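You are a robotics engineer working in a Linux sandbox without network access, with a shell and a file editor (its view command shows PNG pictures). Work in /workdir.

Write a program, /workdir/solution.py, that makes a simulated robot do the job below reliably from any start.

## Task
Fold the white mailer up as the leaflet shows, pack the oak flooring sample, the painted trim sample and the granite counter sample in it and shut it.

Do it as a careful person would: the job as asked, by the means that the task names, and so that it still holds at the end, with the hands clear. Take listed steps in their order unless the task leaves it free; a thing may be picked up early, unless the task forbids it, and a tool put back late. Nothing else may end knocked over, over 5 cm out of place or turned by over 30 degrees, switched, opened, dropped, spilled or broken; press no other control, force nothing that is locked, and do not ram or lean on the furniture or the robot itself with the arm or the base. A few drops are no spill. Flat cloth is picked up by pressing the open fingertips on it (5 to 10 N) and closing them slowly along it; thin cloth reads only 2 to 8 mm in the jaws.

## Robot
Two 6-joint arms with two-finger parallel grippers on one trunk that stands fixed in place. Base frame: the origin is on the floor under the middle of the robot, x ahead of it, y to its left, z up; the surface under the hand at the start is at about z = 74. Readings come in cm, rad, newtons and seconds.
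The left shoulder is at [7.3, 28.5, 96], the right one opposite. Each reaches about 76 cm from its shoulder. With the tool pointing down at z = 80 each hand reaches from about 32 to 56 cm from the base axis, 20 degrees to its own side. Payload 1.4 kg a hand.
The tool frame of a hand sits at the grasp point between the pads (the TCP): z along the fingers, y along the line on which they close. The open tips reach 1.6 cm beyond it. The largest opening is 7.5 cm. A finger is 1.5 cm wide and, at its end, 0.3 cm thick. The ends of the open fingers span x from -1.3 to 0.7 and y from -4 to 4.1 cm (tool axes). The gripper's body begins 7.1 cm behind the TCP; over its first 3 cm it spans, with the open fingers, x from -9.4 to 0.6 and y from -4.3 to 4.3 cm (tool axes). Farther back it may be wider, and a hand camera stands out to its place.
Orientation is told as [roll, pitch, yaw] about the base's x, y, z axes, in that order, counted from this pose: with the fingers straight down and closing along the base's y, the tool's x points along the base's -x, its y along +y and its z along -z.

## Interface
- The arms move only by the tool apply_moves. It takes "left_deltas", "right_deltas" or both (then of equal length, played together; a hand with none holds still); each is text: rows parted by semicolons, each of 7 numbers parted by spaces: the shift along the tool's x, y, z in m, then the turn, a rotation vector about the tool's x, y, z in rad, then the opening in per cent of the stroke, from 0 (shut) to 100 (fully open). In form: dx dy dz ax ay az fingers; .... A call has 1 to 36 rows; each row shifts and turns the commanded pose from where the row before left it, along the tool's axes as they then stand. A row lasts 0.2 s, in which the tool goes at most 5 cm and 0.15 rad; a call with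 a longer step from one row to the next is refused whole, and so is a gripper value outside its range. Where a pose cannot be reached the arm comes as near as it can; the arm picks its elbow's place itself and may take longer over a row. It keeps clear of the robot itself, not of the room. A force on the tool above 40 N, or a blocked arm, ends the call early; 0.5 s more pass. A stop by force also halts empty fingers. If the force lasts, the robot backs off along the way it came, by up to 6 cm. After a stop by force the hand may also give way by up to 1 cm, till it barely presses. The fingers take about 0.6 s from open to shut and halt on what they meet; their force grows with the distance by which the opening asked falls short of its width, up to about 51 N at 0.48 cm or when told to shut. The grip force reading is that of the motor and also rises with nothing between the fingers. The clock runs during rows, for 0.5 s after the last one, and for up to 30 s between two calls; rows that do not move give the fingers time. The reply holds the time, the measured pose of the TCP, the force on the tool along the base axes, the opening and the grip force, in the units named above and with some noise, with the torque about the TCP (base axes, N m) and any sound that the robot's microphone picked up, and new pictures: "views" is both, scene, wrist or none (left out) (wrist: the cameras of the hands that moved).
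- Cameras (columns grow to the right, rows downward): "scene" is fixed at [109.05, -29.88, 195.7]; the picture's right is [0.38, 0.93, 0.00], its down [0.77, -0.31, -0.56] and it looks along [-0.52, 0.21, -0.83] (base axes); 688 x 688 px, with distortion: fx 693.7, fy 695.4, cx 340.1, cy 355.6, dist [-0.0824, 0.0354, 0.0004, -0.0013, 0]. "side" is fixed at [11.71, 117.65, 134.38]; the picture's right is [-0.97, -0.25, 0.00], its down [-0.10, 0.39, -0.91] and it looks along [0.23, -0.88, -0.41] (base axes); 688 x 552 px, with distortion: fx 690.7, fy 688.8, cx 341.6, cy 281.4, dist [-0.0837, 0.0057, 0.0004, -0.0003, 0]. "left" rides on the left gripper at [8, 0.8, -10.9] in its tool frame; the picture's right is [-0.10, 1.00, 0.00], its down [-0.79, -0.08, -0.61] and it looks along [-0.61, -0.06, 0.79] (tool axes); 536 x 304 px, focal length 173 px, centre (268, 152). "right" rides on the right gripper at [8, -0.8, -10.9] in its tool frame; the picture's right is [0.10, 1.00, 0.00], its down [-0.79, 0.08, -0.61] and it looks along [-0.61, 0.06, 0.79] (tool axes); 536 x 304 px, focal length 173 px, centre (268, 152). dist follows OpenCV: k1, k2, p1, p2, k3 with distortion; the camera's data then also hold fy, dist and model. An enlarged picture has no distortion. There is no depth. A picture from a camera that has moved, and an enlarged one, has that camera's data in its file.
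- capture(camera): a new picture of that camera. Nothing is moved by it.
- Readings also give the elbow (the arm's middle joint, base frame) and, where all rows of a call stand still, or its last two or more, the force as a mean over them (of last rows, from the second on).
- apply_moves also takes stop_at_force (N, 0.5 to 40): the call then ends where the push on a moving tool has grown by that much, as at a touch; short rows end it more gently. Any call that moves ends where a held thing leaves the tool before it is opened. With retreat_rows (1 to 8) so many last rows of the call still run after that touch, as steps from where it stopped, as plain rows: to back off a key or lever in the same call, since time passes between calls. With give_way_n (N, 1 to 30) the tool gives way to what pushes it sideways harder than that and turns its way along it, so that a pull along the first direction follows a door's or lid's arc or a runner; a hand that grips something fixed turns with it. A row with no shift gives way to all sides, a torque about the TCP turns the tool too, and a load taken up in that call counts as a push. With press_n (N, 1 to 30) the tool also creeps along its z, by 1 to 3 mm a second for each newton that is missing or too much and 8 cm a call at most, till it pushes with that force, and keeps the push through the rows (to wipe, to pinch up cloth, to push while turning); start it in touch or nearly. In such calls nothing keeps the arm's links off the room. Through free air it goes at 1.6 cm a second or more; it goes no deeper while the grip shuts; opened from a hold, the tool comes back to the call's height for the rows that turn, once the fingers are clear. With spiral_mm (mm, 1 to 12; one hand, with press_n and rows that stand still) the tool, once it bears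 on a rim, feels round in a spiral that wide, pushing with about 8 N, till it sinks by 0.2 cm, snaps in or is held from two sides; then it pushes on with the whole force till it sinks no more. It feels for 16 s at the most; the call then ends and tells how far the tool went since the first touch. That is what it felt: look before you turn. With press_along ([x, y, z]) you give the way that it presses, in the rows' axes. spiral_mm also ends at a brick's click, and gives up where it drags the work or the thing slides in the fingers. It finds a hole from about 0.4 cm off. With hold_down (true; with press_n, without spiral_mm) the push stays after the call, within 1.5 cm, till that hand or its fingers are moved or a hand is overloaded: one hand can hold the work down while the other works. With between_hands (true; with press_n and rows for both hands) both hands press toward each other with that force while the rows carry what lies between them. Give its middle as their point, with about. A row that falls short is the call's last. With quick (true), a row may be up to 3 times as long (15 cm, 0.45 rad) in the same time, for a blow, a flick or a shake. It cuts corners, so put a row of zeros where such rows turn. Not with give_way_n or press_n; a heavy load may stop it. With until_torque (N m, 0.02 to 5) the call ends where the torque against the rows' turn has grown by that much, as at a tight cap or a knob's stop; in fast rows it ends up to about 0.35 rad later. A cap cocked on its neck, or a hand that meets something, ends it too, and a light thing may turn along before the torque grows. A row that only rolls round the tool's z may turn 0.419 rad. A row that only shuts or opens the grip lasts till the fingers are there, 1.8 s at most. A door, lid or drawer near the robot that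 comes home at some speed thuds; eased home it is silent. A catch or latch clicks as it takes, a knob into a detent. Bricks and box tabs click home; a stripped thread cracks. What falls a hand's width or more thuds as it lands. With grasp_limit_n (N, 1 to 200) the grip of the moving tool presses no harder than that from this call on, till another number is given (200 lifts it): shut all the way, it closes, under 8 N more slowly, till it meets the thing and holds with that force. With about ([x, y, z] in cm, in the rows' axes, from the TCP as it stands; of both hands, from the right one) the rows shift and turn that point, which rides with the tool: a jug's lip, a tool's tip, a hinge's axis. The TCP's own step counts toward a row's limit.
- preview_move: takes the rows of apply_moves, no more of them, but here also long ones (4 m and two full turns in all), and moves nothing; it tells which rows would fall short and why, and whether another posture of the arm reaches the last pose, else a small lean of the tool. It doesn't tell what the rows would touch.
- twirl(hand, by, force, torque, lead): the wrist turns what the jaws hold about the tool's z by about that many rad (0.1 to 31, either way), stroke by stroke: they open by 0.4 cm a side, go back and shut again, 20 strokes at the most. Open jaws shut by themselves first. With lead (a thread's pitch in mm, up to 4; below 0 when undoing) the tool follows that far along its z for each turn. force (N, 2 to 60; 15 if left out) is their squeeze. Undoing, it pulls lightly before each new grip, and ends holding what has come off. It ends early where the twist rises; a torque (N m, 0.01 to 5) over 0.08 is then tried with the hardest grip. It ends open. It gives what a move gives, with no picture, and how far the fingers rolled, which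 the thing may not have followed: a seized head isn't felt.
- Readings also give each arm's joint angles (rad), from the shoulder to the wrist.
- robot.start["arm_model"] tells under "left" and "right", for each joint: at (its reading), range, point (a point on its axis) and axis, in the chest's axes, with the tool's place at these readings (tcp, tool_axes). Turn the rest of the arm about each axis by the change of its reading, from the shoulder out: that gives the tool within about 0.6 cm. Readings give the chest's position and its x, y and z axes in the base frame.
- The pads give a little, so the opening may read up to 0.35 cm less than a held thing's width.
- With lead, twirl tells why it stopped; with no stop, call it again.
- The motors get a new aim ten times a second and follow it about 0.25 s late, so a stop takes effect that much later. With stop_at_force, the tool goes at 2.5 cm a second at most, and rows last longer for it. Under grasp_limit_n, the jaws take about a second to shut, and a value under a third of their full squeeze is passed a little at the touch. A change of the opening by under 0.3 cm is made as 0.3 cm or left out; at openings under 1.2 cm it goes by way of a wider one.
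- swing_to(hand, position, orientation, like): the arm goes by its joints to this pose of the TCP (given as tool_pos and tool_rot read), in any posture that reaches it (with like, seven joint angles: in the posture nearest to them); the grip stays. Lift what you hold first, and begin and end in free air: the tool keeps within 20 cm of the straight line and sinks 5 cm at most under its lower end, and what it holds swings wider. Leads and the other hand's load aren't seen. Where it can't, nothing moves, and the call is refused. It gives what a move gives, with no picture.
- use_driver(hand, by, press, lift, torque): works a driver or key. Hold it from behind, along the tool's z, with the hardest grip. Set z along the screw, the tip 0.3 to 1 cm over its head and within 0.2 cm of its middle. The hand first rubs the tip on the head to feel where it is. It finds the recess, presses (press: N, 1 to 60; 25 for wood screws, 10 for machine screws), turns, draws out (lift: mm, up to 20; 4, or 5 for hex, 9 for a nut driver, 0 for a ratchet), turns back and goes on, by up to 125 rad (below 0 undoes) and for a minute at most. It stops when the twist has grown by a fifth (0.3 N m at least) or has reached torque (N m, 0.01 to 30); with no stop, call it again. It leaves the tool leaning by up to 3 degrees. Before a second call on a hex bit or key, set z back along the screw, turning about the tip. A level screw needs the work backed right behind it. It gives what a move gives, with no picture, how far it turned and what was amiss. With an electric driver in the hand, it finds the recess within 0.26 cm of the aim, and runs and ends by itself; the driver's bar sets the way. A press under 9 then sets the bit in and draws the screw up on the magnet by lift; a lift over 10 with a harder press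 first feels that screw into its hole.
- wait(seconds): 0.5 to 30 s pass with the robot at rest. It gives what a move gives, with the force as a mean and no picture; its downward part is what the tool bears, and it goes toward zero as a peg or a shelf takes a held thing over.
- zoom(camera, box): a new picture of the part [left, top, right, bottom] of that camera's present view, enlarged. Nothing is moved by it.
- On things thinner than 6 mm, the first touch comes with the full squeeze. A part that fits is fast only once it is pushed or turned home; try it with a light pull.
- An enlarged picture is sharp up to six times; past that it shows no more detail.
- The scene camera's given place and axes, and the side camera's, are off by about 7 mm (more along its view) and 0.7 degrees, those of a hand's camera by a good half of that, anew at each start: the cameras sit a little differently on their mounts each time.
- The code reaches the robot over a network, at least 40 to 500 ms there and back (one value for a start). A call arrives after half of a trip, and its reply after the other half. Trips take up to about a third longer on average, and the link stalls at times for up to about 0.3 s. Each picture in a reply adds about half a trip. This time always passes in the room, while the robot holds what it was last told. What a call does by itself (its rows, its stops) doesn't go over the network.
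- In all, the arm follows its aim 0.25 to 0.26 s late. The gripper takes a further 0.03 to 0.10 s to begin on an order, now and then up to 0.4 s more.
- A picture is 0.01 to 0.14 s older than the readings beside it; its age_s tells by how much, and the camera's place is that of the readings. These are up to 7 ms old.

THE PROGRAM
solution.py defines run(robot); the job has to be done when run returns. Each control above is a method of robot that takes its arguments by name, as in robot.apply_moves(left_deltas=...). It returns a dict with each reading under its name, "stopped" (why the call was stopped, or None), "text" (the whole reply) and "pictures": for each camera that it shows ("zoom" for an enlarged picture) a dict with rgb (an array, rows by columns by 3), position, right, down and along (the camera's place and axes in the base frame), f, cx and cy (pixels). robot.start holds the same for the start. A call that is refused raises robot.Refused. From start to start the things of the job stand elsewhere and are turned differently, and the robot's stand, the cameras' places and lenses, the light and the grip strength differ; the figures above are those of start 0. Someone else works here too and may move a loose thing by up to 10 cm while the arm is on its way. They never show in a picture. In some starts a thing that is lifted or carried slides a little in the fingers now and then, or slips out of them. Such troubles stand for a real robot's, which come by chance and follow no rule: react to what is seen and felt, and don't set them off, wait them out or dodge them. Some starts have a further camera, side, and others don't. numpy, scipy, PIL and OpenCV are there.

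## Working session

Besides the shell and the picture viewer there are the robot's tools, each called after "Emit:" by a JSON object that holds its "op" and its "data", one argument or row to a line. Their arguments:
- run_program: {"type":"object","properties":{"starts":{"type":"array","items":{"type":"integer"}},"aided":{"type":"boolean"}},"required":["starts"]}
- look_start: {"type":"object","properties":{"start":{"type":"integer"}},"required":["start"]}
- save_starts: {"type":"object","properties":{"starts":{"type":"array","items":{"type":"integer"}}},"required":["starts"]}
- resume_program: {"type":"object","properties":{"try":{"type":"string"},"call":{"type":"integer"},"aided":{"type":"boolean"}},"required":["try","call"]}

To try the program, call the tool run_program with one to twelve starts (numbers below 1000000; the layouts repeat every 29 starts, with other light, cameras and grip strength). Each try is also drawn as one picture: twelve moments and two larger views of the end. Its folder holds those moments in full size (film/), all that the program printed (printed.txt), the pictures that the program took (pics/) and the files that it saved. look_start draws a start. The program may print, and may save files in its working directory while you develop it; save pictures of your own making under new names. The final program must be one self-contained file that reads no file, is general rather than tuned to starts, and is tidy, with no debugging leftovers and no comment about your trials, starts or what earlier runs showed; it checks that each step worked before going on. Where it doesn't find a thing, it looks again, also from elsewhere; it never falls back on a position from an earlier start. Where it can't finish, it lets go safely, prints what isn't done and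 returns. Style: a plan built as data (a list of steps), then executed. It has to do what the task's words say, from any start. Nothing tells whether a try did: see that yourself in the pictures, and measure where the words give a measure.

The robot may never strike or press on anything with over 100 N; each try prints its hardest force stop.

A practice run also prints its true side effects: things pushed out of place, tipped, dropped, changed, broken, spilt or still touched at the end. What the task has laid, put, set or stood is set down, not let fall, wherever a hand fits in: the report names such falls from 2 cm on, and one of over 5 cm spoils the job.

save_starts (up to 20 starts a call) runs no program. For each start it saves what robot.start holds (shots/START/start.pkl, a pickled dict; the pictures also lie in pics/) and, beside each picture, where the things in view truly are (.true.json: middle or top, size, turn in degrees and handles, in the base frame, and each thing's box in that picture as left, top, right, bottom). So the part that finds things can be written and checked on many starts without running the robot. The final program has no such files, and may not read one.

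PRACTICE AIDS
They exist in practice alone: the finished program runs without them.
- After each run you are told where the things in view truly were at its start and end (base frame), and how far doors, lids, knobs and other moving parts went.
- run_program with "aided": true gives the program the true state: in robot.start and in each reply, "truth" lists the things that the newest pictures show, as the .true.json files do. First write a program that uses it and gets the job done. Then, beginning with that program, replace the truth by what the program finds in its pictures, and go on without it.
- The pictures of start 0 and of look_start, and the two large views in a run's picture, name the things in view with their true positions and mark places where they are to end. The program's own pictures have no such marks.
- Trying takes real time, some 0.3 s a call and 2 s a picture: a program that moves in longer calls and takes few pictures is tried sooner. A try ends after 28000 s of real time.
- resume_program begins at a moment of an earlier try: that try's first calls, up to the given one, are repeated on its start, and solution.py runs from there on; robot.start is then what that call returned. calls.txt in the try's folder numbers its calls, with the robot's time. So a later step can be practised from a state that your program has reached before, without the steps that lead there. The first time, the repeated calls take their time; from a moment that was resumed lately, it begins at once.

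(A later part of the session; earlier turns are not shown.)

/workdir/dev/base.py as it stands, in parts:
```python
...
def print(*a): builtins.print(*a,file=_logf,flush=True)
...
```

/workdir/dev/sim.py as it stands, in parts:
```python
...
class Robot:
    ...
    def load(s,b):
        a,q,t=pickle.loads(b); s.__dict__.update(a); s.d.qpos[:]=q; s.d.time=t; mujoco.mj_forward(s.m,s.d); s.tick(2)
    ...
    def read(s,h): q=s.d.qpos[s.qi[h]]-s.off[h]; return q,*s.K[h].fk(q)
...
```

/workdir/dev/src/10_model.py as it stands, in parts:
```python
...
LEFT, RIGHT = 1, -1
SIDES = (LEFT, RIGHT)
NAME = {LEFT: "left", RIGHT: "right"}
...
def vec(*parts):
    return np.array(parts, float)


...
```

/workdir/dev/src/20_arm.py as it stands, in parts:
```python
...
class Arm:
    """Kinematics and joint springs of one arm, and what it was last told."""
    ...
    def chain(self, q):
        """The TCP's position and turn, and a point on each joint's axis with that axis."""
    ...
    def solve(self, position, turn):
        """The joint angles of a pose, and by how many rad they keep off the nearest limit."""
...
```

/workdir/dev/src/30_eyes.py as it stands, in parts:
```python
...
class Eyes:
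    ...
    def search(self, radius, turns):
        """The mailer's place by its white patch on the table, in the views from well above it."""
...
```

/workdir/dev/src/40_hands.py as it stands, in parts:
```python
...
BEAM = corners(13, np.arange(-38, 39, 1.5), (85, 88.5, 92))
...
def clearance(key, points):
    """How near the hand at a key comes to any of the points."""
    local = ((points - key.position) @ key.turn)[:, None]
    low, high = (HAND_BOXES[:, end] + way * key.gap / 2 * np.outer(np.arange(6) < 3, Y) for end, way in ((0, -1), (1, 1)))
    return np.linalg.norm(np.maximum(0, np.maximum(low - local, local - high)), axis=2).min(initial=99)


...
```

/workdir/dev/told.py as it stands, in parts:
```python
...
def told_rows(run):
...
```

```bash
cd /workdir/dev; cat -n src/45_samples.py
```

```text
     1	# ---------------------------------------------------------------- room to work in, and the samples
     2	
     3	Grip = namedtuple("Grip", "side place lean bank", defaults=[0])
     4	Grip.__doc__ = """A hand across a sample; the place is that of a mailer whose floor the sample would lie on, lengthwise.
     5	
     6	The hand leans along the sample, and banks away from the lid.
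     7	"""
     8	PACKING_LEANS, ALL_LEANS = (25, 32, 40), (12, 0, 25, 32, 40, -8, -16, -25)
     9	# The fingers' turns for hooking a sample, by lean and roll, and how much worse than the others each one bites.
    10	HOOKS = [(tool(0, lean) @ about(Z, roll), drawback) for lean, roll, drawback in (
    11	    (20, 0, 0), (32, 0, 0), (40, 0, 0), (47, 0, 0), (-10, 60, 0), (-30, 60, 0), (50, 30, 1), (52, 70, 3.5))]
    12	
    13	
    14	def rim_points(name, place):
    15	    """Points round a sample at a place."""
    16	    outline = placed(sample_outline(name), place)
    17	    return np.vstack(np.linspace(outline, np.roll(outline, 1, 0), 5, endpoint=False))
    18	
    19	
    20	def seen_from(place, points):
    21	    return (points - place[:2]) @ about(Z, place[2])[:2, :2]
    22	
    23	
    24	def cells_at(cells, points):
    25	    rows, columns = (np.clip(np.round((points[..., n] - GRID[0, 0, n]) / CELL), 0, cells.shape[n] - 1).astype(int) for n in (0, 1))
    26	    return cells[rows, columns]
    27	
    28	
    29	def room_in(cells):
    30	    """For each cell, the distance to the nearest one that is not free; below 0 within those."""
    31	    inside, outside = (cv2.distanceTransform(np.uint8(part), cv2.DIST_L2, 5) for part in (cells, ~cells))
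    32	    return CELL * (inside - outside)
    33	
    34	
    35	def way(start, end, count):
    36	    """Places from one to another that keep a blank's far end back as long as they can."""
    37	    places, shares = np.linspace(start, end, count), np.linspace(0, 1, count)
    38	    places[:, 0] = start[0] + (end[0] - start[0]) * (shares ** 2 if end[0] > start[0] else 1 - (1 - shares) ** 2)
    39	    return places
    40	
    41	
    42	def strokes(name):
    43	    """Straight pushes on a sample's sides, in its own frame: the fingertip's two ends, and the sample's places cm by cm."""
    44	    for turn, (depth, span) in zip((0, 90, 180, 270), [SAMPLES[name][:2], SAMPLES[name][1::-1]] * 2):
    45	        for offset, veer, _ in corners(np.linspace(2 - span / 2, span / 2 - 2, 3), (-25, 0, 25), 0):
    46	            point, start = placed([(-depth / 2, offset), (-depth / 2 - 1.6, offset)], (0, 0, turn))
    47	            step, places = placed(X, (0, 0, turn + veer)), [np.zeros(3)]
    48	            while len(places) < 8 and abs(places[-1][2] - veer) < 35:
    49	                lever = vec(*(point - places[-1][:2]), 0)
    50	                spin = cross(lever, (*step, 0)) / (np.hypot(depth, span) ** 2 / 13 + lever @ lever)
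    51	                point = point + step
    52	                places.append(places[-1] + (*step, 0) - cross(spin, lever) + np.degrees(spin))
    53	                if len(places) > 3:
    54	                    yield (start, start + len(places) * step), np.array(places)
    55	
    56	
    57	class Tidier(Hands):
    58	    """Chooses where to work, and handles the samples."""
    59	
    60	    def __init__(self, robot):
    61	        super().__init__(robot)
    62	        self.table = self.work = self.bench = None
    63	        self.way_back, self.over_box = [], False
    64	
    65	    def choose_places(self):
    66	        """Finds the things, and a place for the folding where both arms reach well and the blank lies on bare table."""
    67	        def cost(place):
    68	            return (np.maximum(0, 1 - cells_at(room, placed(rim, place))).sum() / 2
    69	                    + abs(place[0] - 36.5) + abs(place[1]) / 2 + abs(place[2]) / 2)
    70	
    71	        self.locate(*SAMPLES)
    72	        self.table = self.eyes.free_table()
    73	        room, rim = room_in(self.table), MARK_POINT[MARK_POINT[:, 0] > -7]
    74	        self.work = min(corners(np.arange(34.5, 41.1, 0.5), np.arange(-14, 15), (-8, -4, 0, 4, 8)), key=cost)
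    75	        self.bench = vec(max(38, self.work[0] + 1), self.work[1] / 2, 0)
    76	
    77	    def needed_room(self):
    78	        """The cells that the blank passes over, and those beside it that the hands need."""
    79	        beside = vec((-13, 27), (11, 27), (11, -27), (-13, -27))
    80	        return (footprint([placed(panel.outline, place) for panel in PANELS.values()
    81	                           for place in (*way(self.eyes.place, self.work, 6), self.bench)], 1.5)
    82	                | footprint([placed(beside, place) for place in (self.work, self.bench)])
    83	                | (np.abs(GRID[..., 1] - self.bench[1]) < 20))
    84	
    85	    def side_of(self, place):
    86	        return LEFT if place[1] > self.bench[1] else RIGHT
    87	
    88	    def bare_table(self, name):
    89	        """The cells that are free for a sample."""
    90	        return self.table & ~footprint([self.eyes.outline(other) for other in self.eyes.samples if other != name], 1)
    91	
    92	    def grip_key(self, grip, height, gap=FULL_GAP, **more):
    93	        at = (grip.bank / 10, 0, 0.25 + 0.55 * abs(sin(grip.lean)) + 2.7 * sin(grip.bank) + height)
    94	        return self.key(grip.side, at, about(Y, -grip.bank) @ tool(-90, grip.lean), gap, place=grip.place, **more)
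    95	
    96	    def ease_at(self, name, side, key):
    97	        """The room that a hand has at a key by a sample, with the mailer and the other samples round it."""
    98	        others = [np.c_[rim_points(other, place), np.full(20, TABLE + THICKNESS)]
    99	                  for other, place in self.eyes.samples.items() if other != name]
   100	        rims = self.eyes.rims()
   101	        return min(self.ease(side, key, key._replace(position=key.position + 6 * Z)),
   102	                   clearance(key, rims[rims[:, 2] > TABLE + 1.2]) - 1.5, *(clearance(key, points) - 0.4 for points in others))
   103	
   104	    def best_grip(self, name, place, leans):
   105	        """The easiest grip on a sample at a place, with the first of the leans that leaves room enough; or None."""
   106	        side = self.side_of(place)
   107	        grips = [Grip(side, vec(*place[:2], wrapped(place[2] + turn - 90 * side) + 90 * side), lean)
   108	                 for lean in leans for turn in (90, -90)]
   109	        eases = [min(1, self.ease_at(name, side, self.grip_key(grip, 0))) for grip in grips]
   110	        return grips[np.argmax(eases)] if max(eases) > 0 else None
   111	
   112	    def parking(self, name, grip, keep_out):
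   113	        """The grip with which to put a sample down, near by, where it is out of the way and easy to pack."""
   114	        arm, room = self.arms[grip.side], room_in(self.bare_table(name) & ~keep_out)
   115	        places = corners(np.arange(28, 58, 1.5), grip.side * np.arange(22, 58, 1.5), np.arange(-30, 151, 30) * grip.side)
   116	        rooms = np.array([cells_at(room, placed(rim_points(name, (0, 0, 90)), place)).min() for place in places])
   117	        costs = (np.linalg.norm(places[:, :2] - grip.place[:2], axis=1) + np.abs(places[:, 2] - grip.place[2]) / 20
   118	                 + 12 * np.maximum(0, 2.5 - rooms) + np.maximum(0, np.linalg.norm(places[:, :2] - arm.base[:2], axis=1) - 44))
   119	        for place in places[np.argsort(costs)[:300]]:
   120	            goal = grip._replace(place=place)
   121	            if self.ease_at(name, goal.side, self.grip_key(goal, 0)) > 0.3 and self.best_grip(name, place + (0, 0, 90), PACKING_LEANS[:1]):
   122	                return goal
   123	        raise Trouble("there is no room for the " + name)
   124	
   125	    def find_sample(self, name, around=13):
   126	        """Looks for a sample where it should be, or else all over the table; tells whether the first look found it."""
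   127	        self.eyes.look(name, around)
   128	        found = self.eyes.find_again(name, around)
   129	        if not found:
   130	            self.locate(name)
   131	        return found
   132	
   133	    def travel_over_table(self, side, key):
   134	        """Takes one hand to a key beside the mailer, round its standing parts."""
   135	        if self.eyes.rims()[:, 2].max() > TABLE + 9:
   136	            self.rest(10)
   137	        self.travel({side: key}, 7)
   138	
   139	    def approach(self, name, side, key):
   140	        """Brings a hand to a key over a sample; tells whether that still lies where it was seen."""
   141	        before = self.eyes.samples[name]
   142	        self.travel_over_table(side, key)
   143	        if not self.find_sample(name):
   144	            self.travel_over_table(side, key)
   145	        return np.linalg.norm((self.eyes.samples[name] - before) * (1, 1, 0.125)) < 2.5
   146	
   147	    def hover(self, name, *choices):
   148	        """Brings a hand over a sample, with one of the first choice of leans that allows a grip; gives the grip or None."""
   149	        def choose():
   150	            return next(filter(None, (self.best_grip(name, self.eyes.samples[name], leans) for leans in choices)), None)
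   151	
   152	        for _ in range(4):
   153	            grip, before = choose(), self.eyes.samples[name]
   154	            if grip is None:
   155	                return None
   156	            if self.approach(name, grip.side, self.grip_key(grip, 6)):
   157	                return grip._replace(place=grip.place + self.eyes.samples[name] - before)
   158	        raise Trouble("the %s does not stay where it is seen" % name)
   159	
   160	    def grasp(self, name, grip):
   161	        self.move(grip.side, self.grip_key(grip, 3), self.grip_key(grip, 0, pace=1.2), *[self.grip_key(grip, 0, 0)] * 3, grasp_limit_n=60)
   162	        self.check_load(name, grip.side)
   163	        self.way_back = [(grip.side, self.arms[grip.side].key)]
   164	
   165	    def check_load(self, name, side):
   166	        require(abs(self.arms[side].gap - SAMPLES[name].width) < 0.7, "the %s is not in the jaws" % name)
   167	
   168	    def convey(self, name, side, *keys):
   169	        self.move(side, *keys, carrying=True)
   170	        self.check_load(name, side)
   171	        self.way_back += [(side, key) for key in keys]
   172	
   173	    def skim(self, grip, goal):
   174	        """Keys that take a sample to above another place, just high enough to clear the others."""
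   175	        count = 2 + int(apart(grip.place, goal.place) / 3)
   176	        return [self.grip_key(grip, 2.3, 0, pace=1.2),
   177	                *(self.grip_key(grip._replace(place=place), 2.3, 0) for place in np.linspace(grip.place, goal.place, count))]
   178	
   179	    def set_down(self, name, grip, height, gap):
   180	        """Lowers the sample till it bears on what is at that height, and opens the jaws."""
   181	        low = self.grip_key(grip, height, 0, pace=0.6)
   182	        self.convey(name, grip.side, self.grip_key(grip, height + 1, 0, pace=1.8))
   183	        for force in (3, 6):
   184	            self.convey(name, grip.side, low, low._replace(push=-force * Z))
   185	            rest = (self.arms[grip.side].pose()[0] - low.position)[2]
   186	            if rest < 0.5:
   187	                break
   188	        require(height + rest < 4.8, "the %s does not go down" % name)
   189	        self.way_back = []
   190	        self.move(grip.side, *[self.grip_key(grip, height + max(0, rest), gap)] * 4)
   191	
   192	    def put_back(self):
   193	        """Takes a sample that is still in the jaws back to where it came from."""
   194	        keys, self.way_back = self.way_back, []
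   195	        if keys and self.arms[keys[0][0]].gap > 4:
   196	            self.move(keys[0][0], *(key._replace(pace=1.5) for _, key in keys[::-1]))
   197	            self.over_box = False
   198	
   199	    def hook_key(self, side, point, hook, height=0, **more):
   200	        """The key with the fingertips at a point of the table, leaning on the line from the shoulder."""
   201	        heading = np.degrees(np.arctan2(*(point - self.arms[side].base[:2])[::-1]))
   202	        return self.key(side, (0, 0, 0.4 + height), hook, place=(*point, heading), **more)
   203	
   204	    def best_stroke(self, name, side):
   205	        """The push within reach that takes a sample over bare table farthest toward where it is easily gripped."""
   206	        def cost(start, path):
   207	            places = [vec(*placed(on, place), place[2] + on[2]) for on in path[2:]]
   208	            room = min(cells_at(rooms, placed(start, place)), *(cells_at(rooms, rim_points(name, on)).min() for on in places))
   209	            away = places[-1][:2] - self.arms[side].base[:2]
   210	            askew = abs(placed(Y, (0, 0, places[-1][2])) @ unit(away))
   211	            return abs(np.linalg.norm(away) - 42) + 2 * askew + 2 * max(0, 0.5 - room)
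   212	
   213	        place = self.eyes.samples[name]
   214	        rooms = room_in(self.bare_table(name) & ~footprint([placed(panel.outline, self.eyes.place) for panel in PANELS.values()]))
   215	        pushes = [(cost(ends[0], path), ends, path[-1]) for ends, path in strokes(name)]
   216	        choices = [(price + drawback, ends, hook, goal) for price, ends, goal in pushes for hook, drawback in HOOKS]
   217	        for _, ends, hook, goal in sorted(choices, key=lambda choice: choice[0])[:len(choices) // 2]:
   218	            keys = [self.hook_key(side, end, hook) for end in placed(ends, place)]
   219	            if self.ease(side, *keys) > -0.4 and min(self.ease_at(name, side, key) for key in keys) > -0.4:
   220	                return ends, hook, goal
   221	        raise Trouble("the %s is out of reach" % name)
   222	
   223	    def nudge(self, name):
   224	        """Hooks the shut fingers behind a sample that no grip reaches, and pushes it some way along the table."""
   225	        def key(point, height=0, **more):
   226	            return self.hook_key(side, point, hook, height, **more)
   227	
   228	        def drawn_back(point):
   229	            high = key(point, 2, gap=FULL_GAP)
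   230	            return high._replace(position=high.position - 8 * high.turn[:, 2])
   231	
   232	        side = self.side_of(self.eyes.samples[name])
   233	        ends, hook, goal = self.best_stroke(name, side)
   234	        if self.approach(name, side, drawn_back(placed(ends[0], self.eyes.samples[name]))):
   235	            place = self.eyes.samples[name]
   236	            start, end = placed(ends, place)
   237	            self.move(side, key(start, 3.5), key(start, pace=0.9),
   238	                      *(key(point, push=-2.5 * Z, pace=0.9) for point in (start, start, start, end, end)),
   239	                      key(end), key(end, 4), drawn_back(end))
   240	            self.eyes.samples[name] = vec(*placed(goal, place), place[2] + goal[2])
   241	            self.find_sample(name)
   242	            require(apart(self.eyes.samples[name], place) > 1.5, "the %s does not follow the fingers" % name)
   243	
   244	    def shift(self, name, keep_out):
   245	        """Brings a sample nearer, or parks it outside of some cells."""
   246	        grip = self.hover(name, ALL_LEANS)
   247	        if grip is None:
   248	            return self.nudge(name)
   249	        goal = self.parking(name, grip, keep_out)
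   250	        self.grasp(name, grip)
   251	        self.convey(name, grip.side, *self.skim(grip, goal))
   252	        self.set_down(name, goal, 0, FULL_GAP)
   253	        self.move(grip.side, self.grip_key(goal, 6, pace=2))
   254	        self.eyes.samples[name] = goal.place + (0, 0, 90)
   255	        self.find_sample(name)
   256	
   257	    def make_room(self):
   258	        """Parks the samples that lie in the way, the nearest first, and those that would be hard to pack."""
   259	        keep_out = self.needed_room()
   260	        for _ in range(12):
   261	            awkward = [name for name, place in self.eyes.samples.items()
   262	                       if cells_at(keep_out, rim_points(name, place)).any() or not self.best_grip(name, place, PACKING_LEANS)]
   263	            if not awkward:
   264	                return
   265	            self.shift(min(awkward, key=lambda name: self.eyes.samples[name][0]), keep_out)
   266	        raise Trouble("the %s is still in the way" % awkward[0])
   267	
   268	
```

```bash
cd /workdir; grep -nE "TROUBLE|^==|short" runs/043_start29/log.txt | tail -40; echo; grep -n "short" runs/043_start29/calls.txt | head; ls runs/043_start29; cat dev/exp/head.py
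```

```text
1:== find the mailer and the samples call 0 t0
8:== make room for the folding call 8 t9
13:== lay out the blank call 21 t28
18:== crease the left back ear call 37 t50
23:== crease the left inner wall call 55 t80
26:== crease the right back ear call 64 t95
31:== crease the right inner wall call 82 t126
34:== stand the front wall up call 91 t141
39:== fold the right front ear in call 118 t195
42:== fold the left front ear in call 127 t215
46:== raise the back wall call 141 t237
52:== roll the left side over and lock it call 166 t275
59:== roll the right side over and lock it call 198 t334
64:     call 218 right hand out of reach, approached as far as the arm can: row 6 (row 6: the arm would meet the robot's body; short by 2.4 cm and 0.07 rad)
65:  TROUBLE the right hand fell short @ lock_side>seat_side>move>move call 218 | l tip [1.8 9.3 2.3] gap 0.90 F [-0.3  0.1 11.7] | r tip [1.5 9.2 2.1] gap 0.92 F [-1.   0.5 24.1]
66:     call 219 right hand out of reach, approached as far as the arm can: row 1 (row 1: the arm would meet the robot's body; short by 3.0 cm and 0.035 rad)
67:     call 220 right hand out of reach, approached as far as the arm can: row 1 (row 1: the arm would meet the robot's body; short by 0.6 cm and 0.087 rad)
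69:== roll the right side over and lock it attempt 3 call 224 t375
73:     call 240 right hand out of reach, approached as far as the arm can: row 6 (row 6: the arm would meet the robot's body; short by 2.0 cm and 0.07 rad)|heard: click, click
74:  TROUBLE the right hand fell short @ lock_side>seat_side>move>move call 240 | l tip [1.8 9.3 2.3] gap 0.90 F [ 0.3  0.9 13.6] | r tip [1.1 9.5 1.9] gap 0.94 F [-2.7 -0.2 25.7]
75:== let go call 240 t402
76:     call 243 right hand out of reach, approached as far as the arm can: row 1 (row 1: the arm would meet the robot's body; short by 2.8 cm and 0.035 rad)
77:  TROUBLE the right hand fell short @ back_off>let_go>move>move call 243 | l tip [-3.5  8.6 17.7] gap 5.51 F [ 0.5  0.1 -0.4] | r tip [1.2 9.5 1.9] gap 0.94 F [-1.9 -0.2 25.5]
78:     call 245 right hand out of reach, approached as far as the arm can: row 1 (row 1: the arm would meet the robot's body; short by 0.7 cm and 0.105 rad)

calls.txt
film
film.png
log.txt
pics
printed.txt
rec.pkl
solution.py
states.pkl


# ================================================================ development only
import pickle, traceback, time, os
np.set_printoptions(suppress=True, precision=1, linewidth=250)
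def log(*a):
    open('log.txt', 'a').write(' '.join(str(x) for x in a) + '\n')
def short(n): return ''.join(w[0] for w in n.split()) if ' ' in n else n
class Tap:
    """Records every call."""
    def __init__(s, robot): s.r = robot; s.start = robot.start; s.Refused = robot.Refused; s.n = 0; s.rec = []; s.T = {}; s.looks = []; s.t = 0; s.pics = 0; s.keep('start', {}, robot.start)
    def keep(s, name, kw, r):
        s.rec.append((name, kw, {k: v for k, v in r.items() if k != 'pictures'})); s.t = r.get('t', s.t)
        for t in r.get('truth') or []: s.T[t['name'].replace('white mailer ', '').replace('lid wing', 'wing').replace('tuck flap', 'tuck')] = (s.n, t)
    def dump(s): pickle.dump((s.rec, s.looks), open('rec.pkl', 'wb'))
    def __getattr__(s, name):
        f = getattr(s.r, name)
        def call(**kw):
            r = f(**kw); s.n += 1; s.keep(name, kw, r)
            extra = [l for l in r['text'].split('\n') if not l.startswith(('t:', 'left_', 'right_', 'chest', 'truth', 'stops so far')) and 'pics/' not in l and 'joints allow' not in l and l.strip()]
            if extra and name not in ('zoom', 'capture'): log('     call', s.n, '|'.join(extra)[:200])
            return r
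        return call
import sys
def caller():
    f = sys._getframe(2); names = []
    while f:
        if isinstance(f.f_locals.get('self'), Hands) and f.f_code.co_name not in ('look', '<genexpr>'): names.append(f.f_code.co_name)
        f = f.f_back
    return '<'.join(names[:2])
_accept, _update, _find, _perform, _run, _back = Eyes.accept, Eyes.update, Eyes.find, perform, run, Job.back_off
shown = {}
def accept(self, fit): self.last = fit; return _accept(self, fit)
def update(self, *a):
    R = self.rig.robot; prior = self.state.copy(), self.covariance.copy(); t0 = time.process_time(); ok = _update(self, *a); f = self.last; out = []
    for c in CREASES:
        v = f.state[ENTRY[c]]; n, t = R.T.get(c, (-9, {})); t = t.get('now') if n > R.n - 4 else None
        if abs(v - shown.get(c, 0)) > 6 or t is not None and abs(v - t) > 7 and abs(t - shown.get(c + 't', 0)) > 5: shown[c] = v; shown[c + 't'] = t or 0; out.append('%s=%.0f%s' % (short(c), v, '' if t is None else '(%.0f)' % t))
    b = R.T.get('white mailer', (0, None))[1]; d = f.state[PLACE] - vec(*b['centre'][:2], wrapped(b['yaw'] + 90)) if b else 0
    log('  L%d c%d t%.0f %s' % (len(R.looks), R.n, R.t, caller()), 'q%.2f%s' % (f.share, '' if ok else ' LOST'), f.state[PLACE], 'd', d, *out, *(['tilt %.0f' % b['tilt']] if b and (b.get('tilt') or 0) > 3 else []), *(['cpu %.1f' % (time.process_time() - t0)] if time.process_time() - t0 > 2.5 else []))
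    R.looks.append(dict(call=R.n, tag=caller(), prior=prior, state=f.state.copy(), args=a, arms={s: (m.joints.copy(), m.gap) for s, m in self.rig.arms.items()}, views=[(cv2.imencode('.jpg', v.rgb, [1, 97, cv2.IMWRITE_JPEG_SAMPLING_FACTOR, cv2.IMWRITE_JPEG_SAMPLING_FACTOR_444])[1], v.f, v.centre, v.position, v.axes, v.part, v.errors) for v in self.views]))
    return ok
def find(self, name, *a):
    ok = _find(self, name, *a); t = self.rig.robot.T.get(name, (0, None))[1]; p = self.samples.get(name, np.zeros(3))
    log('     find', name[:5], p if ok else 'NONE', *(['d', vec(*(p[:2] - t['centre'][:2]), wrapped(p[2] - t['yaw'], 180))] if t else [])); return ok
def snapshot(job):
    E = job.eyes
    return dict(arms={s: {**m.__dict__, 'key': tuple(m.key)} for s, m in job.arms.items()}, eyes={k: v for k, v in E.__dict__.items() if k not in ('rig', 'views', 'tables', 'last', 'scene')},
                scene={**E.scene, 'rgb': E.scene['rgb'].shape}, job={k: v for k, v in job.__dict__.items() if k not in ('rig', 'arms', 'eyes', 'way_back')}, shown=dict(shown))
states = {}
def perform(job, step, troubles):
    R = job.rig.robot
    def action(job, *a):
        log('==', step.what, *(['attempt', job.attempt] if job.attempt else []), 'call', R.n, 't%.0f' % R.t)
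        if step in PLAN: states[R.n] = pickle.dumps({**snapshot(job), 'step': step.what}); pickle.dump(states, open('states.pkl', 'wb'))
        try: step.action(job, *a)
        except troubles as e:
            tb = traceback.extract_tb(e.__traceback__)
            log('  TROUBLE', e, '@', '>'.join(f.name for f in tb[1:] if f.name != 'require'), 'call', R.n, *['| %s tip %s gap %.2f F %s' % (NAME[s][0], job.tip(s), m.gap, m.force) for s, m in job.arms.items()]); raise
        finally: R.dump()
        if step.action is Job.choose_places: log('     work', job.work, 'bench', job.bench)
    if STOP and step.what.startswith(STOP): raise KeyboardInterrupt
    return _perform(job, step._replace(action=action, tries=min(step.tries, TRIES)), troubles)
Eyes.accept, Eyes.update, Eyes.find = accept, update, find
STATE, STOP, TRIES = None, None, 9
def run(robot):
    R = Tap(robot)
    try:
        if STATE is None: return _run(R)
        S = pickle.loads(STATE); job = Job.__new__(Job); job.rig = Rig(R); job.arms = job.rig.arms; job.eyes = E = Eyes.__new__(Eyes); job.way_back = []
        job.__dict__.update(S['job']); E.__dict__.update(S['eyes'], rig=job.rig, views=[], tables=[], scene={**S['scene'], 'rgb': np.zeros(S['scene']['rgb'], np.uint8)}); shown.update(S['shown'])
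        for s, a in S['arms'].items(): job.arms[s].__dict__.update({**a, 'key': Key(*a['key'])})
        for step in PLAN[[p.what for p in PLAN].index(S['step']):]:
            if perform(job, step, (Trouble, robot.Refused)): return log('GAVE UP')
    except KeyboardInterrupt: log('STOP')
    except Exception: log(traceback.format_exc())
    finally: R.dump(); log('END t%.0f calls %d' % (R.t, R.n))
```

```bash
cd /workdir; grep -nE "TROUBLE|^==" runs/043_start19/log.txt | tail -40; cat runs/043_start19/printed.txt | tail; cat dev/coll6.py | head -60; cat dev/told.py
```

```text
1:== find the mailer and the samples call 0 t0
12:== make room for the folding call 12 t15
26:  TROUBLE the granite counter sample is out of reach @ make_room>shift>nudge>best_stroke call 46 | l tip [-31.2  22.6  24.1] gap 7.50 F [0.2 0.3 0.1] | r tip [13.7 23.8  7.3] gap 7.50 F [-0.6  1.  -1.2]
28:== make room for the folding attempt 1 call 50 t79
29:  TROUBLE the granite counter sample is out of reach @ make_room>shift>nudge>best_stroke call 50 | l tip [-31.2  22.7  24.1] gap 7.50 F [ 0.   0.9 -0.2] | r tip [13.2 26.7 16. ] gap 7.50 F [ 1.3 -2.7 -1.6]
31:== make room for the folding attempt 2 call 54 t83
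32:  TROUBLE the granite counter sample is out of reach @ make_room>shift>nudge>best_stroke call 54 | l tip [-31.2  22.7  24. ] gap 7.50 F [-0.9 -0.2  0.5] | r tip [12.3 29.  24.8] gap 7.50 F [-0.4  1.5 -3.7]
34:== make room for the folding attempt 3 call 57 t83
35:  TROUBLE the granite counter sample is out of reach @ make_room>shift>nudge>best_stroke call 57 | l tip [-31.2  22.7  24. ] gap 7.50 F [-0.9 -0.2  0.5] | r tip [12.3 29.  24.8] gap 7.50 F [-0.4  1.5 -3.7]
37:== make room for the folding attempt 4 call 60 t83
38:  TROUBLE the granite counter sample is out of reach @ make_room>shift>nudge>best_stroke call 60 | l tip [-31.2  22.7  24. ] gap 7.50 F [-0.9 -0.2  0.5] | r tip [12.4 29.1 24.8] gap 7.50 F [-0.4  1.5 -3.7]
39:== let go call 60 t83
Could not make room for the folding: the granite counter sample is out of reach. Not done: make room for the folding; lay out the blank; crease the left back ear; crease the left inner wall; crease the right back ear; crease the right inner wall; stand the front wall up; fold the right front ear in; fold the left front ear in; raise the back wall; roll the left side over and lock it; roll the right side over and lock it; stand the box free; pack the oak flooring sample; pack the painted trim sample; pack the granite counter sample; fold the tuck; fold the wings; shut the lid.
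from coll import *
from scipy.spatial import ConvexHull, cKDTree
rng=np.random.default_rng(0); PTS={}
for g,v in r.w.meshes.items():
    if g[0] in 'lr' and r.m.geom(g).contype[0] in(2,4) and g[1:] not in('ppad','npad','sh'):
        h=ConvexHull(v); p=rng.uniform(v.min(0),v.max(0),(int(np.prod(np.ptp(v,axis=0))/1.5)+20,3)); PTS[g]=np.vstack([v,p[(p@h.equations[:,:3].T+h.equations[:,3]).max(1)<0]])
FR=['rail','w4','w1','fore','up']
def occ(P):
    put(J,r,{s:Key(*P[s],np.zeros(3),1) for s in SIDES}); W={k:np.vstack([p@r.w.pose(g)[1].T+r.w.pose(g)[0] for g,p in PTS.items() if g[0]==k]) for k in 'lr'}; o={}
    for k,ok in('lr','rl'):
        for f in FR:
            p,R=r.w.pose(k+f); v=np.round((W[ok]-p)@R/1.5).astype(int); o[k+f]=set(map(tuple,v[np.abs(v).max(1)<26]))
    return o
for mode in('cm','cc'):
  free={}; bad=[]
  for f in '017_start7 017_start4 017_start9 017_start17 017_start25 016_start7 015_start7 015_start9 015_start17 015_start24 015_start25 013_start9 013_start24 014_start7 014_start25'.split():
    R=pickle.load(open('/workdir/runs/%s/rec.pkl'%f,'rb')); A={s:Arm(s,R[0][2]) for s in SIDES}; T={s:(*A[s].told,7.5) for s in SIDES}
    for i,(n,kw,rep,p) in enumerate(R):
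        if n!='apply_moves': continue
        rows={s:np.array([x.split() for x in kw[NAME[s]+'_deltas'].split(';')],float) for s in SIDES if kw.get(NAME[s]+'_deltas')}
        m=re.search(r'\(row (\d+): the arm would meet',rep['text']); b=int(m[1]) if m else 99
        if 'out of reach' in rep['text'] and not m: break
        for s in SIDES: A[s].read(rep)
        M={s:(*A[s].reading,A[s].gap) for s in SIDES}; N=min(b,len(next(iter(rows.values()))))
        for k in range(N):
            for s,v in rows.items(): T[s]=(T[s][0]+T[s][1]@v[k,:3]*100,T[s][1]@rotation(v[k,3:6]),v[k,6]*.075)
            P={s:T[s] if s in rows or mode=='cc' else M[s] for s in SIDES}
            if k+1==b:
                if f[:3]!='016': bad.append((f,occ(P)))
            elif not rep['stopped'] and (k%3==0 or k+2>=b) and np.linalg.norm(T[1][0]-T[-1][0])<26:
                for c,v in occ(P).items(): free.setdefault(c,set()).update(v)
        if m: break
        if rep['stopped']:
            for s in rows: T[s]=M[s]
  for c in free:
    new=[np.array(list(o[c]-free[c])).reshape(-1,3)*1.5 for f,o in bad]
    print(mode,c,[len(x) for x in new],[tuple(np.round(x.mean(0)).astype(int).tolist()) for x in new] if min(map(len,new))>0 else '')
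"""told.py RUNS : clearance of commanded poses to the beam, per call (dead reckoning from the recorded deltas)"""
from lv import *
def told_rows(run):
    rec,looks=load(run); out=[]
    T={s:Arm(s,rec[0][2]).told for s in SIDES}
    for n,(name,kw,r) in enumerate(rec):
        if name!='apply_moves': continue
        for s in SIDES:
            d=kw.get(NAME[s]+'_deltas')
            if not d: continue
            p,R=T[s]; rows=[]
            for row in d.split(';'):
                v=np.array(row.split(),float); p=p+R@v[:3]*100; R=R@rotation(v[3:6]); rows.append(Key(p,R,v[6]*.075,0,0))
            T[s]=(p,R); out.append((n,s,rows,r))
        if r['stopped']:
            for s in SIDES: T[s]=Arm(s,r).reading
        if 'out of reach' in r['text']: break
    return out
if __name__=='__main__':
  for run in sys.argv[1:]:
    run=run.split('/')[-1]; L=[]
    for n,s,rows,r in told_rows(run):
        c=[clearance(k,BEAM) for k in rows]; L.append((round(min(c),1),n,NAME[s][0],int(np.argmin(c))+1,'REF' if 'out of reach' in r['text'] else '', np.round(c,1) if 'out of reach' in r['text'] else ''))
    print(run,*[tuple(map(str,x)) for x in sorted(L,key=lambda x:x[0])[:4]])
```

```bash
cd /workdir/dev; cat > rf.py <<'EOF'
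from told import *
import glob
np.set_printoptions(suppress=True,precision=1,linewidth=200)
A={s:None for s in SIDES}
for run in sorted(glob.glob('/workdir/runs/043_start*')):
    run=run.split('/')[-1]
    rec,looks=load(run); A={s:Arm(s,rec[0][2]) for s in SIDES}
    log=open('/workdir/runs/%s/log.txt'%run).read()
    m={k:int(v) for k,v in re.findall(r'== (roll the left|roll the right|stand the box)[a-z ]* call (\d+)',log)}
    if len(m)<2: continue
    best={}
    for n,s,rows,r in told_rows(run):
        if not (m['roll the left']<n<=m.get('stand the box',999)): continue
        if (s==LEFT)!=(n<=m['roll the right']): continue
        ref=re.search(r'row (\d+): the arm would meet',r['text'])
        for i,k in enumerate(rows):
            if ref and i+1>int(ref[1]): break
            if s not in best or k.position[2]<best[s][0].position[2] or (ref and i+1==int(ref[1])): best[s]=(k,n,bool(ref and i+1==int(ref[1])),r)
    for s,(k,n,ref,r) in best.items():
        q=A[s].solve(k.position,k.turn)[0]; p,R,pts,ax=A[s].chain(q)
        print(run[4:],NAME[s][0],n,'REF' if ref else '   ','tcp',k.position,'z',(R[:,2]*10),'wrist',pts[4],'pitch',pts[3],'q',np.degrees(q),'clr %.1f'%clearance(k,BEAM), 'cam',p+R@vec(8,.8*s,-10.9))
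EOF
python3 rf.py
```

```text
start12 l 194     tcp [31.8 14.1 70.9] z [ 4.7  1.5 -8.7] wrist [27.8 11.  87.3] pitch [26.2 12.4 94.4] q [-41.   34.8 136.3  -7.7 -25.1 -31.8] clr 7.3 cam [19.6 14.3 76.8]
start12 r 223     tcp [ 31.8 -13.7  71. ] z [ 4.8 -1.3 -8.7] wrist [ 27.6 -11.   87.5] pitch [ 26.  -12.5  94.5] q [ 41.3  34.3 136.9  -8.8  24.4  31.3] clr 7.1 cam [ 19.6 -14.2  76.9]
start20 l 210     tcp [31.6 14.  70. ] z [ 4.2  1.4 -9. ] wrist [28.6 11.3 86.7] pitch [27.2 12.5 93.9] q [-39.6  36.7 134.5  -6.1 -22.1 -32.8] clr 8.3 cam [19.8 14.1 76.6]
start20 r 234     tcp [ 31.3 -14.6  70.3] z [ 4.1 -1.1 -9.1] wrist [ 28.6 -12.3  87.1] pitch [ 27.1 -13.5  94.2] q [ 38.   35.1 136.4  -7.   19.8  30.8] clr 7.8 cam [ 19.7 -15.   77.1]
start22 l 202     tcp [31.3 13.9 70.4] z [ 4.4  1.3 -8.9] wrist [28.  11.6 87.1] pitch [26.4 12.9 94.2] q [-39.9  35.1 136.6  -7.4 -22.6 -37.7] clr 8.1 cam [19.3 13.3 76.6]
start22 r 230     tcp [ 32.1 -14.6  70.9] z [ 4.8 -1.4 -8.6] wrist [ 27.9 -11.6  87.3] pitch [ 26.1 -13.1  94.4] q [ 40.1  34.4 137.5  -9.9  24.7  29.3] clr 7.2 cam [ 19.9 -15.1  76.8]
start24 l 173     tcp [30.5 14.1 70.3] z [ 4.1  1.1 -9.1] wrist [27.8 12.  87.1] pitch [26.3 13.2 94.3] q [-39.6  34.7 137.4  -7.3 -19.9 -32.9] clr 7.4 cam [18.8 14.5 77.1]
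start24 r 197 REF tcp [ 29.4 -15.4  70.2] z [ 3.8 -1.7 -9.1] wrist [ 27.1 -12.5  87. ] pitch [ 26.  -13.4  94.2] q [ 39.6  34.4 138.4  -4.4  22.   38.3] clr 6.9 cam [ 17.8 -14.5  77.1]
start27 l 188     tcp [30.9 15.4 70.2] z [ 4.   1.8 -9. ] wrist [28.3 12.1 86.9] pitch [27.  13.1 94.1] q [-38.9  35.7 135.7  -4.1 -22.8 -32.4] clr 7.5 cam [19.2 15.1 77.1]
start27 r 213     tcp [ 31.1 -13.2  70.8] z [ 4.5 -0.8 -8.9] wrist [ 27.5 -11.5  87.5] pitch [ 25.7 -13.   94.6] q [ 40.7  33.7 138.3 -10.3  20.8  32.9] clr 7.3 cam [ 19.  -13.9  77. ]
start29 l 185     tcp [29.6 11.4 69.9] z [ 4.5  2.5 -8.6] wrist [26.2  6.8 86.1] pitch [25.6  7.5 93.5] q [-49.   40.  128.3   4.7 -30.1 -45.2] clr 5.8 cam [17.6 10.2 76. ]
start29 r 218 REF tcp [ 28.9 -19.4  71.2] z [ 4.1 -1.3 -9. ] wrist [ 26.1 -16.4  87.9] pitch [ 24.3 -17.6  95. ] q [ 34.1  28.9 147.8 -13.2  20.   23.1] clr 5.9 cam [ 17.3 -20.   78.1]
start30 l 224     tcp [31.5 14.1 70.7] z [ 4.6  1.6 -8.7] wrist [27.7 11.1 87.2] pitch [26.2 12.5 94.3] q [-41.   35.  136.3  -7.  -25.  -35.8] clr 7.4 cam [19.3 13.7 76.7]
start30 r 253     tcp [ 31.5 -14.   70.8] z [ 4.7 -1.  -8.8] wrist [ 27.7 -12.1  87.4] pitch [ 25.9 -13.6  94.4] q [ 39.5  33.7 138.9 -11.3  21.8  33.6] clr 7.5 cam [ 19.4 -14.2  76.7]
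start32 l 211     tcp [31.3 14.7 70.7] z [ 4.5  1.7 -8.8] wrist [27.7 11.5 87.2] pitch [26.3 12.7 94.4] q [-40.4  34.7 136.7  -6.6 -24.8 -33.3] clr 7.4 cam [19.3 14.5 76.9]
start32 r 235     tcp [ 31.1 -14.   70.9] z [ 4.6 -0.9 -8.9] wrist [ 27.5 -11.7  87.5] pitch [ 25.7 -13.2  94.6] q [ 40.4  33.6 138.4  -9.9  21.5  28.2] clr 7.1 cam [ 19.2 -15.2  77.2]
start34 l 197     tcp [31.8 13.  70.5] z [ 4.7  1.2 -8.7] wrist [27.9 10.5 87.1] pitch [26.3 12.  94.2] q [-41.7  35.7 135.4  -8.4 -23.6 -32.7] clr 7.4 cam [19.7 13.4 76.5]
start34 r 221     tcp [ 31.5 -14.9  70.9] z [ 4.5 -1.3 -8.8] wrist [ 27.9 -12.3  87.5] pitch [ 26.2 -13.7  94.6] q [ 39.   33.4 138.5  -9.1  22.7  31.5] clr 7.7 cam [ 19.4 -15.1  77.1]
start39 l 190     tcp [30.9 14.5 70.8] z [ 4.5  1.9 -8.7] wrist [27.3 11.  87.2] pitch [26.  12.1 94.4] q [-41.8  34.8 136.3  -4.7 -26.4 -36.7] clr 7.1 cam [18.8 13.8 76.8]
start39 r 218     tcp [ 31.1 -14.1  70.8] z [ 4.7 -1.  -8.8] wrist [ 27.2 -11.7  87.4] pitch [ 25.4 -13.2  94.4] q [ 40.8  33.8 139.1 -11.1  22.6  29.9] clr 6.7 cam [ 19.  -14.9  76.8]
start57 l 190     tcp [30.9 13.2 70.8] z [ 4.9  1.4 -8.6] wrist [26.7 10.1 87.2] pitch [25.2 11.6 94.3] q [-43.9  34.8 136.8  -8.2 -26.  -32.8] clr 5.9 cam [18.7 13.7 76.6]
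start57 r 218     tcp [ 30.7 -16.   70.2] z [ 4.1 -1.7 -9. ] wrist [ 28.  -12.7  86.9] pitch [ 26.6 -13.7  94.1] q [ 38.3  35.1 137.5  -5.9  22.6  30.2] clr 7.4 cam [ 19.  -16.   77.1]
```

```bash
cd /workdir; for s in 29 24 57; do echo "--- $s"; grep -E "work" runs/043_start$s/log.txt; awk '/^== raise the back/,/^== pack the oak/' runs/043_start$s/log.txt | cut -c1-170 | head -30; done
```

```text
--- 29
     work [36.5 -8.   0. ] bench [38. -4.  0.]
== raise the back wall call 141 t237
  L29 c145 t243 reach<take_back_ear q0.92 [36.7 -8.  -0.5] d [ 1.2 -0.1 -0.5]
  L30 c150 t251 swing_back_wall<raise_back_wall q0.86 [36.7 -8.  -0.2] d [ 1.2 -0.1 -1.2] bw=47(48)
  L31 c155 t259 reach<take_back_ear q0.87 [36.7 -8.  -0.1] d [ 1.2 -0.1 -1.1]
  L32 c160 t266 carry<raise_back_wall q0.88 [37.3 -5.1  1.4] d [ 1.3 -0.1 -0.6]
  L33 c166 t275 swing_back_wall<raise_back_wall q0.86 [37.  -5.   1.5] d [ 1.2 -0.2 -0.5] bw=90(91)
== roll the left side over and lock it call 166 t275
  L34 c170 t280 reach<raise_side q0.88 [37.  -5.   1.5] d [ 1.2 -0.2 -0.5]
  L35 c174 t289 raise_side<lock_side q0.89 [37.  -5.1  2. ] d [ 1.3 -0.2 -1. ] low=25(24) lwt=16(14) rwt=22(14) riw=21
  L36 c178 t295 raise_side<lock_side q0.84 [36.9 -5.2  2.8] d [ 1.3 -0.2 -1.2] low=91(89) lwt=26(26) liw=30(32)
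  L37 c182 t299 lock_side q0.88 [36.9 -5.2  2.9] d [ 1.3 -0.2 -1.1] liw=100(99)
     call 194 heard: click, click
  L38 c198 t334 lock_side q0.88 [36.9 -5.3  2.5] d [ 1.3 -0.2 -0.5] lwt=87(90) liw=93(90)
== roll the right side over and lock it call 198 t334
  L39 c203 t343 reach<raise_side q0.83 [37.  -5.1  2.3] d [ 1.4 -0.  -0.7] riw=18(28)
  L40 c207 t352 raise_side<lock_side q0.82 [37.  -5.1  2.3] d [ 1.3  0.  -0.7] row=25(26)
  L41 c211 t357 raise_side<lock_side q0.86 [36.9 -5.1  2.3] d [ 1.2  0.  -0.7] row=88(88) rwt=31(22) riw=32(40)
  L42 c215 t362 lock_side q0.86 [37.  -5.1  2.3] d [ 1.3  0.  -0.7] rwt=25(35) riw=100(92)
     call 218 right hand out of reach, approached as far as the arm can: row 6 (row 6: the arm would meet the robot's body; short by 2.4 cm and 0.07 rad)
  TROUBLE the right hand fell short @ lock_side>seat_side>move>move call 218 | l tip [1.8 9.3 2.3] gap 0.90 F [-0.3  0.1 11.7] | r tip [1.5 9.2 2.1] gap 0.92 F [-1.   0.5
     call 219 right hand out of reach, approached as far as the arm can: row 1 (row 1: the arm would meet the robot's body; short by 3.0 cm and 0.035 rad)
     call 220 right hand out of reach, approached as far as the arm can: row 1 (row 1: the arm would meet the robot's body; short by 0.6 cm and 0.087 rad)
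  L43 c224 t375 back_off q0.85 [36.9 -5.1  2. ] d [ 1.2  0.  -1. ] rwt=71(71) riw=114(108)
== roll the right side over and lock it attempt 3 call 224 t375
  L44 c228 t383 reach<raise_side q0.87 [36.9 -5.1  2.1] d [ 1.2  0.  -0.9]
  L45 c233 t390 raise_side<lock_side q0.86 [37.  -5.1  2.2] d [ 1.3 -0.  -0.8] riw=133(109)
  L46 c237 t394 lock_side q0.87 [36.9 -5.1  2.1] d [ 1.2 -0.  -0.9] rwt=27(50) riw=100(85)
     call 240 right hand out of reach, approached as far as the arm can: row 6 (row 6: the arm would meet the robot's body; short by 2.0 cm and 0.07 rad)|heard: click, cl
  TROUBLE the right hand fell short @ lock_side>seat_side>move>move call 240 | l tip [1.8 9.3 2.3] gap 0.90 F [ 0.3  0.9 13.6] | r tip [1.1 9.5 1.9] gap 0.94 F [-2.7 -0.2
== let go call 240 t402
--- 24
     work [36.5  0.   0. ] bench [38.  0.  0.]
== raise the back wall call 129 t222
  L27 c133 t229 reach<take_back_ear q0.91 [37.5  0.8  0.7] d [0.6 0.2 0.7]
  L28 c138 t236 swing_back_wall<raise_back_wall q0.88 [37.5  0.8  0.6] d [0.6 0.2 0.6] bw=49(48)
  L29 c143 t245 reach<take_back_ear q0.83 [37.6  0.8  0.8] d [0.7 0.2 0.8] rwt=11
  L30 c148 t251 carry<raise_back_wall q0.83 [37.9  0.4 -0.5] d [0.8 0.1 0.5]
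  L31 c154 t261 swing_back_wall<raise_back_wall q0.85 [37.6  0.4 -3.5] d [0.6 0.4 0.5] bw=90(89)
== roll the left side over and lock it call 154 t261
  L32 c158 t265 reach<raise_side q0.85 [37.7  0.5 -3.4] d [0.7 0.5 0.6]
  L33 c162 t274 raise_side<lock_side q0.85 [37.6  0.4 -3.1] d [ 0.7  0.5 -0.1] low=23(22) lwt=27(26)
  L34 c166 t280 raise_side<lock_side q0.80 [37.6  0.2 -2.9] d [0.7 0.4 0.1] low=92(90) lwt=35(42) liw=18(12)
  L35 c170 t284 lock_side q0.87 [37.6  0.  -2.8] d [0.7 0.4 0.2] lwt=26(99) liw=100(24)
     call 173 heard: click, click
  L36 c177 t297 lock_side q0.89 [37.6 -0.1 -2.8] d [0.7 0.5 0.2] lwt=87(91) liw=93(89)
== roll the right side over and lock it call 177 t297
  L37 c182 t306 reach<raise_side q0.87 [37.7 -0.4 -2.4] d [0.8 0.2 0.6]
  L38 c186 t315 raise_side<lock_side q0.87 [37.8 -0.4 -2.3] d [0.9 0.1 0.7] row=25(25) riw=36(34)
  L39 c190 t321 raise_side<lock_side q0.83 [37.7 -0.3 -2.5] d [0.8 0.2 0.5] rfe=83(89) row=89(87) riw=44(47)
  L40 c194 t327 lock_side q0.90 [37.7 -0.3 -2.4] d [0.7 0.2 0.6] rwt=26(23) riw=100(108)
     call 197 right hand out of reach, approached as far as the arm can: row 6 (row 6: the arm would meet the robot's body; short by 0.3 cm and 0.017 rad)
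  TROUBLE the right hand fell short @ lock_side>seat_side>move>move call 197 | l tip [2.4 9.2 2.4] gap 0.88 F [-0.3 -0.1  9.2] | r tip [ 1.7 10.   1.7] gap 0.90 F [-0.1  
     call 198 right hand out of reach, approached as far as the arm can: row 1 (row 1: the arm would meet the robot's body; short by 0.8 cm and 0.035 rad)
  L41 c202 t339 back_off q0.87 [37.7 -0.4 -2.4] d [0.8 0.  0.6] row=49(51) rwt=50(39) riw=62(71)
== roll the right side over and lock it attempt 2 call 202 t339
  L42 c206 t346 reach<raise_side q0.87 [37.7 -0.4 -2.5] d [ 0.8 -0.   0.5]
  L43 c211 t354 raise_side<lock_side q0.91 [37.8 -0.4 -2.5] d [ 0.9 -0.   0.5] row=83(83) rwt=57(39) riw=72(71)
  L44 c215 t358 lock_side q0.90 [37.8 -0.4 -2.5] d [ 0.9 -0.   0.5] row=91(87) rwt=27(48) riw=100(91)
     call 218 heard: click, click
  L45 c222 t371 lock_side q0.90 [37.9 -0.4 -2.2] d [ 0.9 -0.1  0.8] rfe=90(90) rwt=87(91) riw=93(90)
== stand the box free call 222 t371
  L46 c227 t379 place_box q0.90 [37.9 -0.4 -1.6] d [0.8 0.2 0.4]
--- 57
     work [35.5  0.   0. ] bench [38.  0.  0.]
== raise the back wall call 142 t217
  L29 c146 t223 reach<take_back_ear q0.89 [36.2  0.1 -3.4] d [-0.1  0.6  0.6]
  L30 c151 t229 swing_back_wall<raise_back_wall q0.82 [36.2  0.1 -3.4] d [-0.1  0.6  0.6] bw=49(48)
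  L31 c156 t237 reach<take_back_ear q0.81 [36.3  0.2 -3.4] d [0.  0.7 0.6]
  L32 c161 t242 carry<raise_back_wall q0.84 [37.5 -0.2  0.1] d [0.1 0.9 1.1]
  L33 c167 t251 swing_back_wall<raise_back_wall q0.84 [37.3 -0.3  0.2] d [-0.2  0.8  1.2] bw=91(90)
== roll the left side over and lock it call 167 t251
  L34 c171 t254 reach<raise_side q0.88 [37.3 -0.2  0.3] d [-0.2  0.9  1.3]
  L35 c175 t262 raise_side<lock_side q0.88 [37.3 -0.3  0.5] d [-0.1  0.8  1.5] low=24(22)
  L36 c179 t268 raise_side<lock_side q0.75 [37.3 -0.4  0.1] d [-0.1  0.7  1.1] low=77(90) lwt=23(36) liw=26(19)
  L37 c183 t272 lock_side q0.90 [37.3 -0.5  0. ] d [-0.1  0.7  1. ] low=90(90) lwt=25(96) liw=100(27)
     call 190 heard: click, click
  L38 c194 t293 lock_side q0.90 [37.3 -0.7  0.1] d [-0.2  0.7  1.1] lwt=87(90) liw=93(90)
== roll the right side over and lock it call 194 t293
  L39 c199 t301 reach<raise_side q0.83 [37.6 -0.7  0.5] d [0.1 0.7 1.5]
  L40 c203 t309 raise_side<lock_side q0.81 [37.6 -0.7  0.8] d [0.  0.7 1.8] row=23(24)
  L41 c207 t314 raise_side<lock_side q0.75 [37.7 -0.6  0.9] d [0.1 0.8 0.9] row=79(90) rwt=25(19) riw=58(42)
  L42 c211 t319 lock_side q0.90 [37.8 -0.5  0.7] d [0.2 0.8 0.7] row=90(90) riw=100(95)
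     call 219 heard: click, click
  L43 c223 t342 lock_side q0.90 [37.8 -0.5  0.8] d [0.2 0.7 0.8] rwt=87(90) riw=93(90)
== stand the box free call 223 t342
  L44 c228 t348 place_box q0.83 [38.  -0.4  1.2] d [0.4 0.9 1.2]
== pack the oak flooring sample call 228 t348
```

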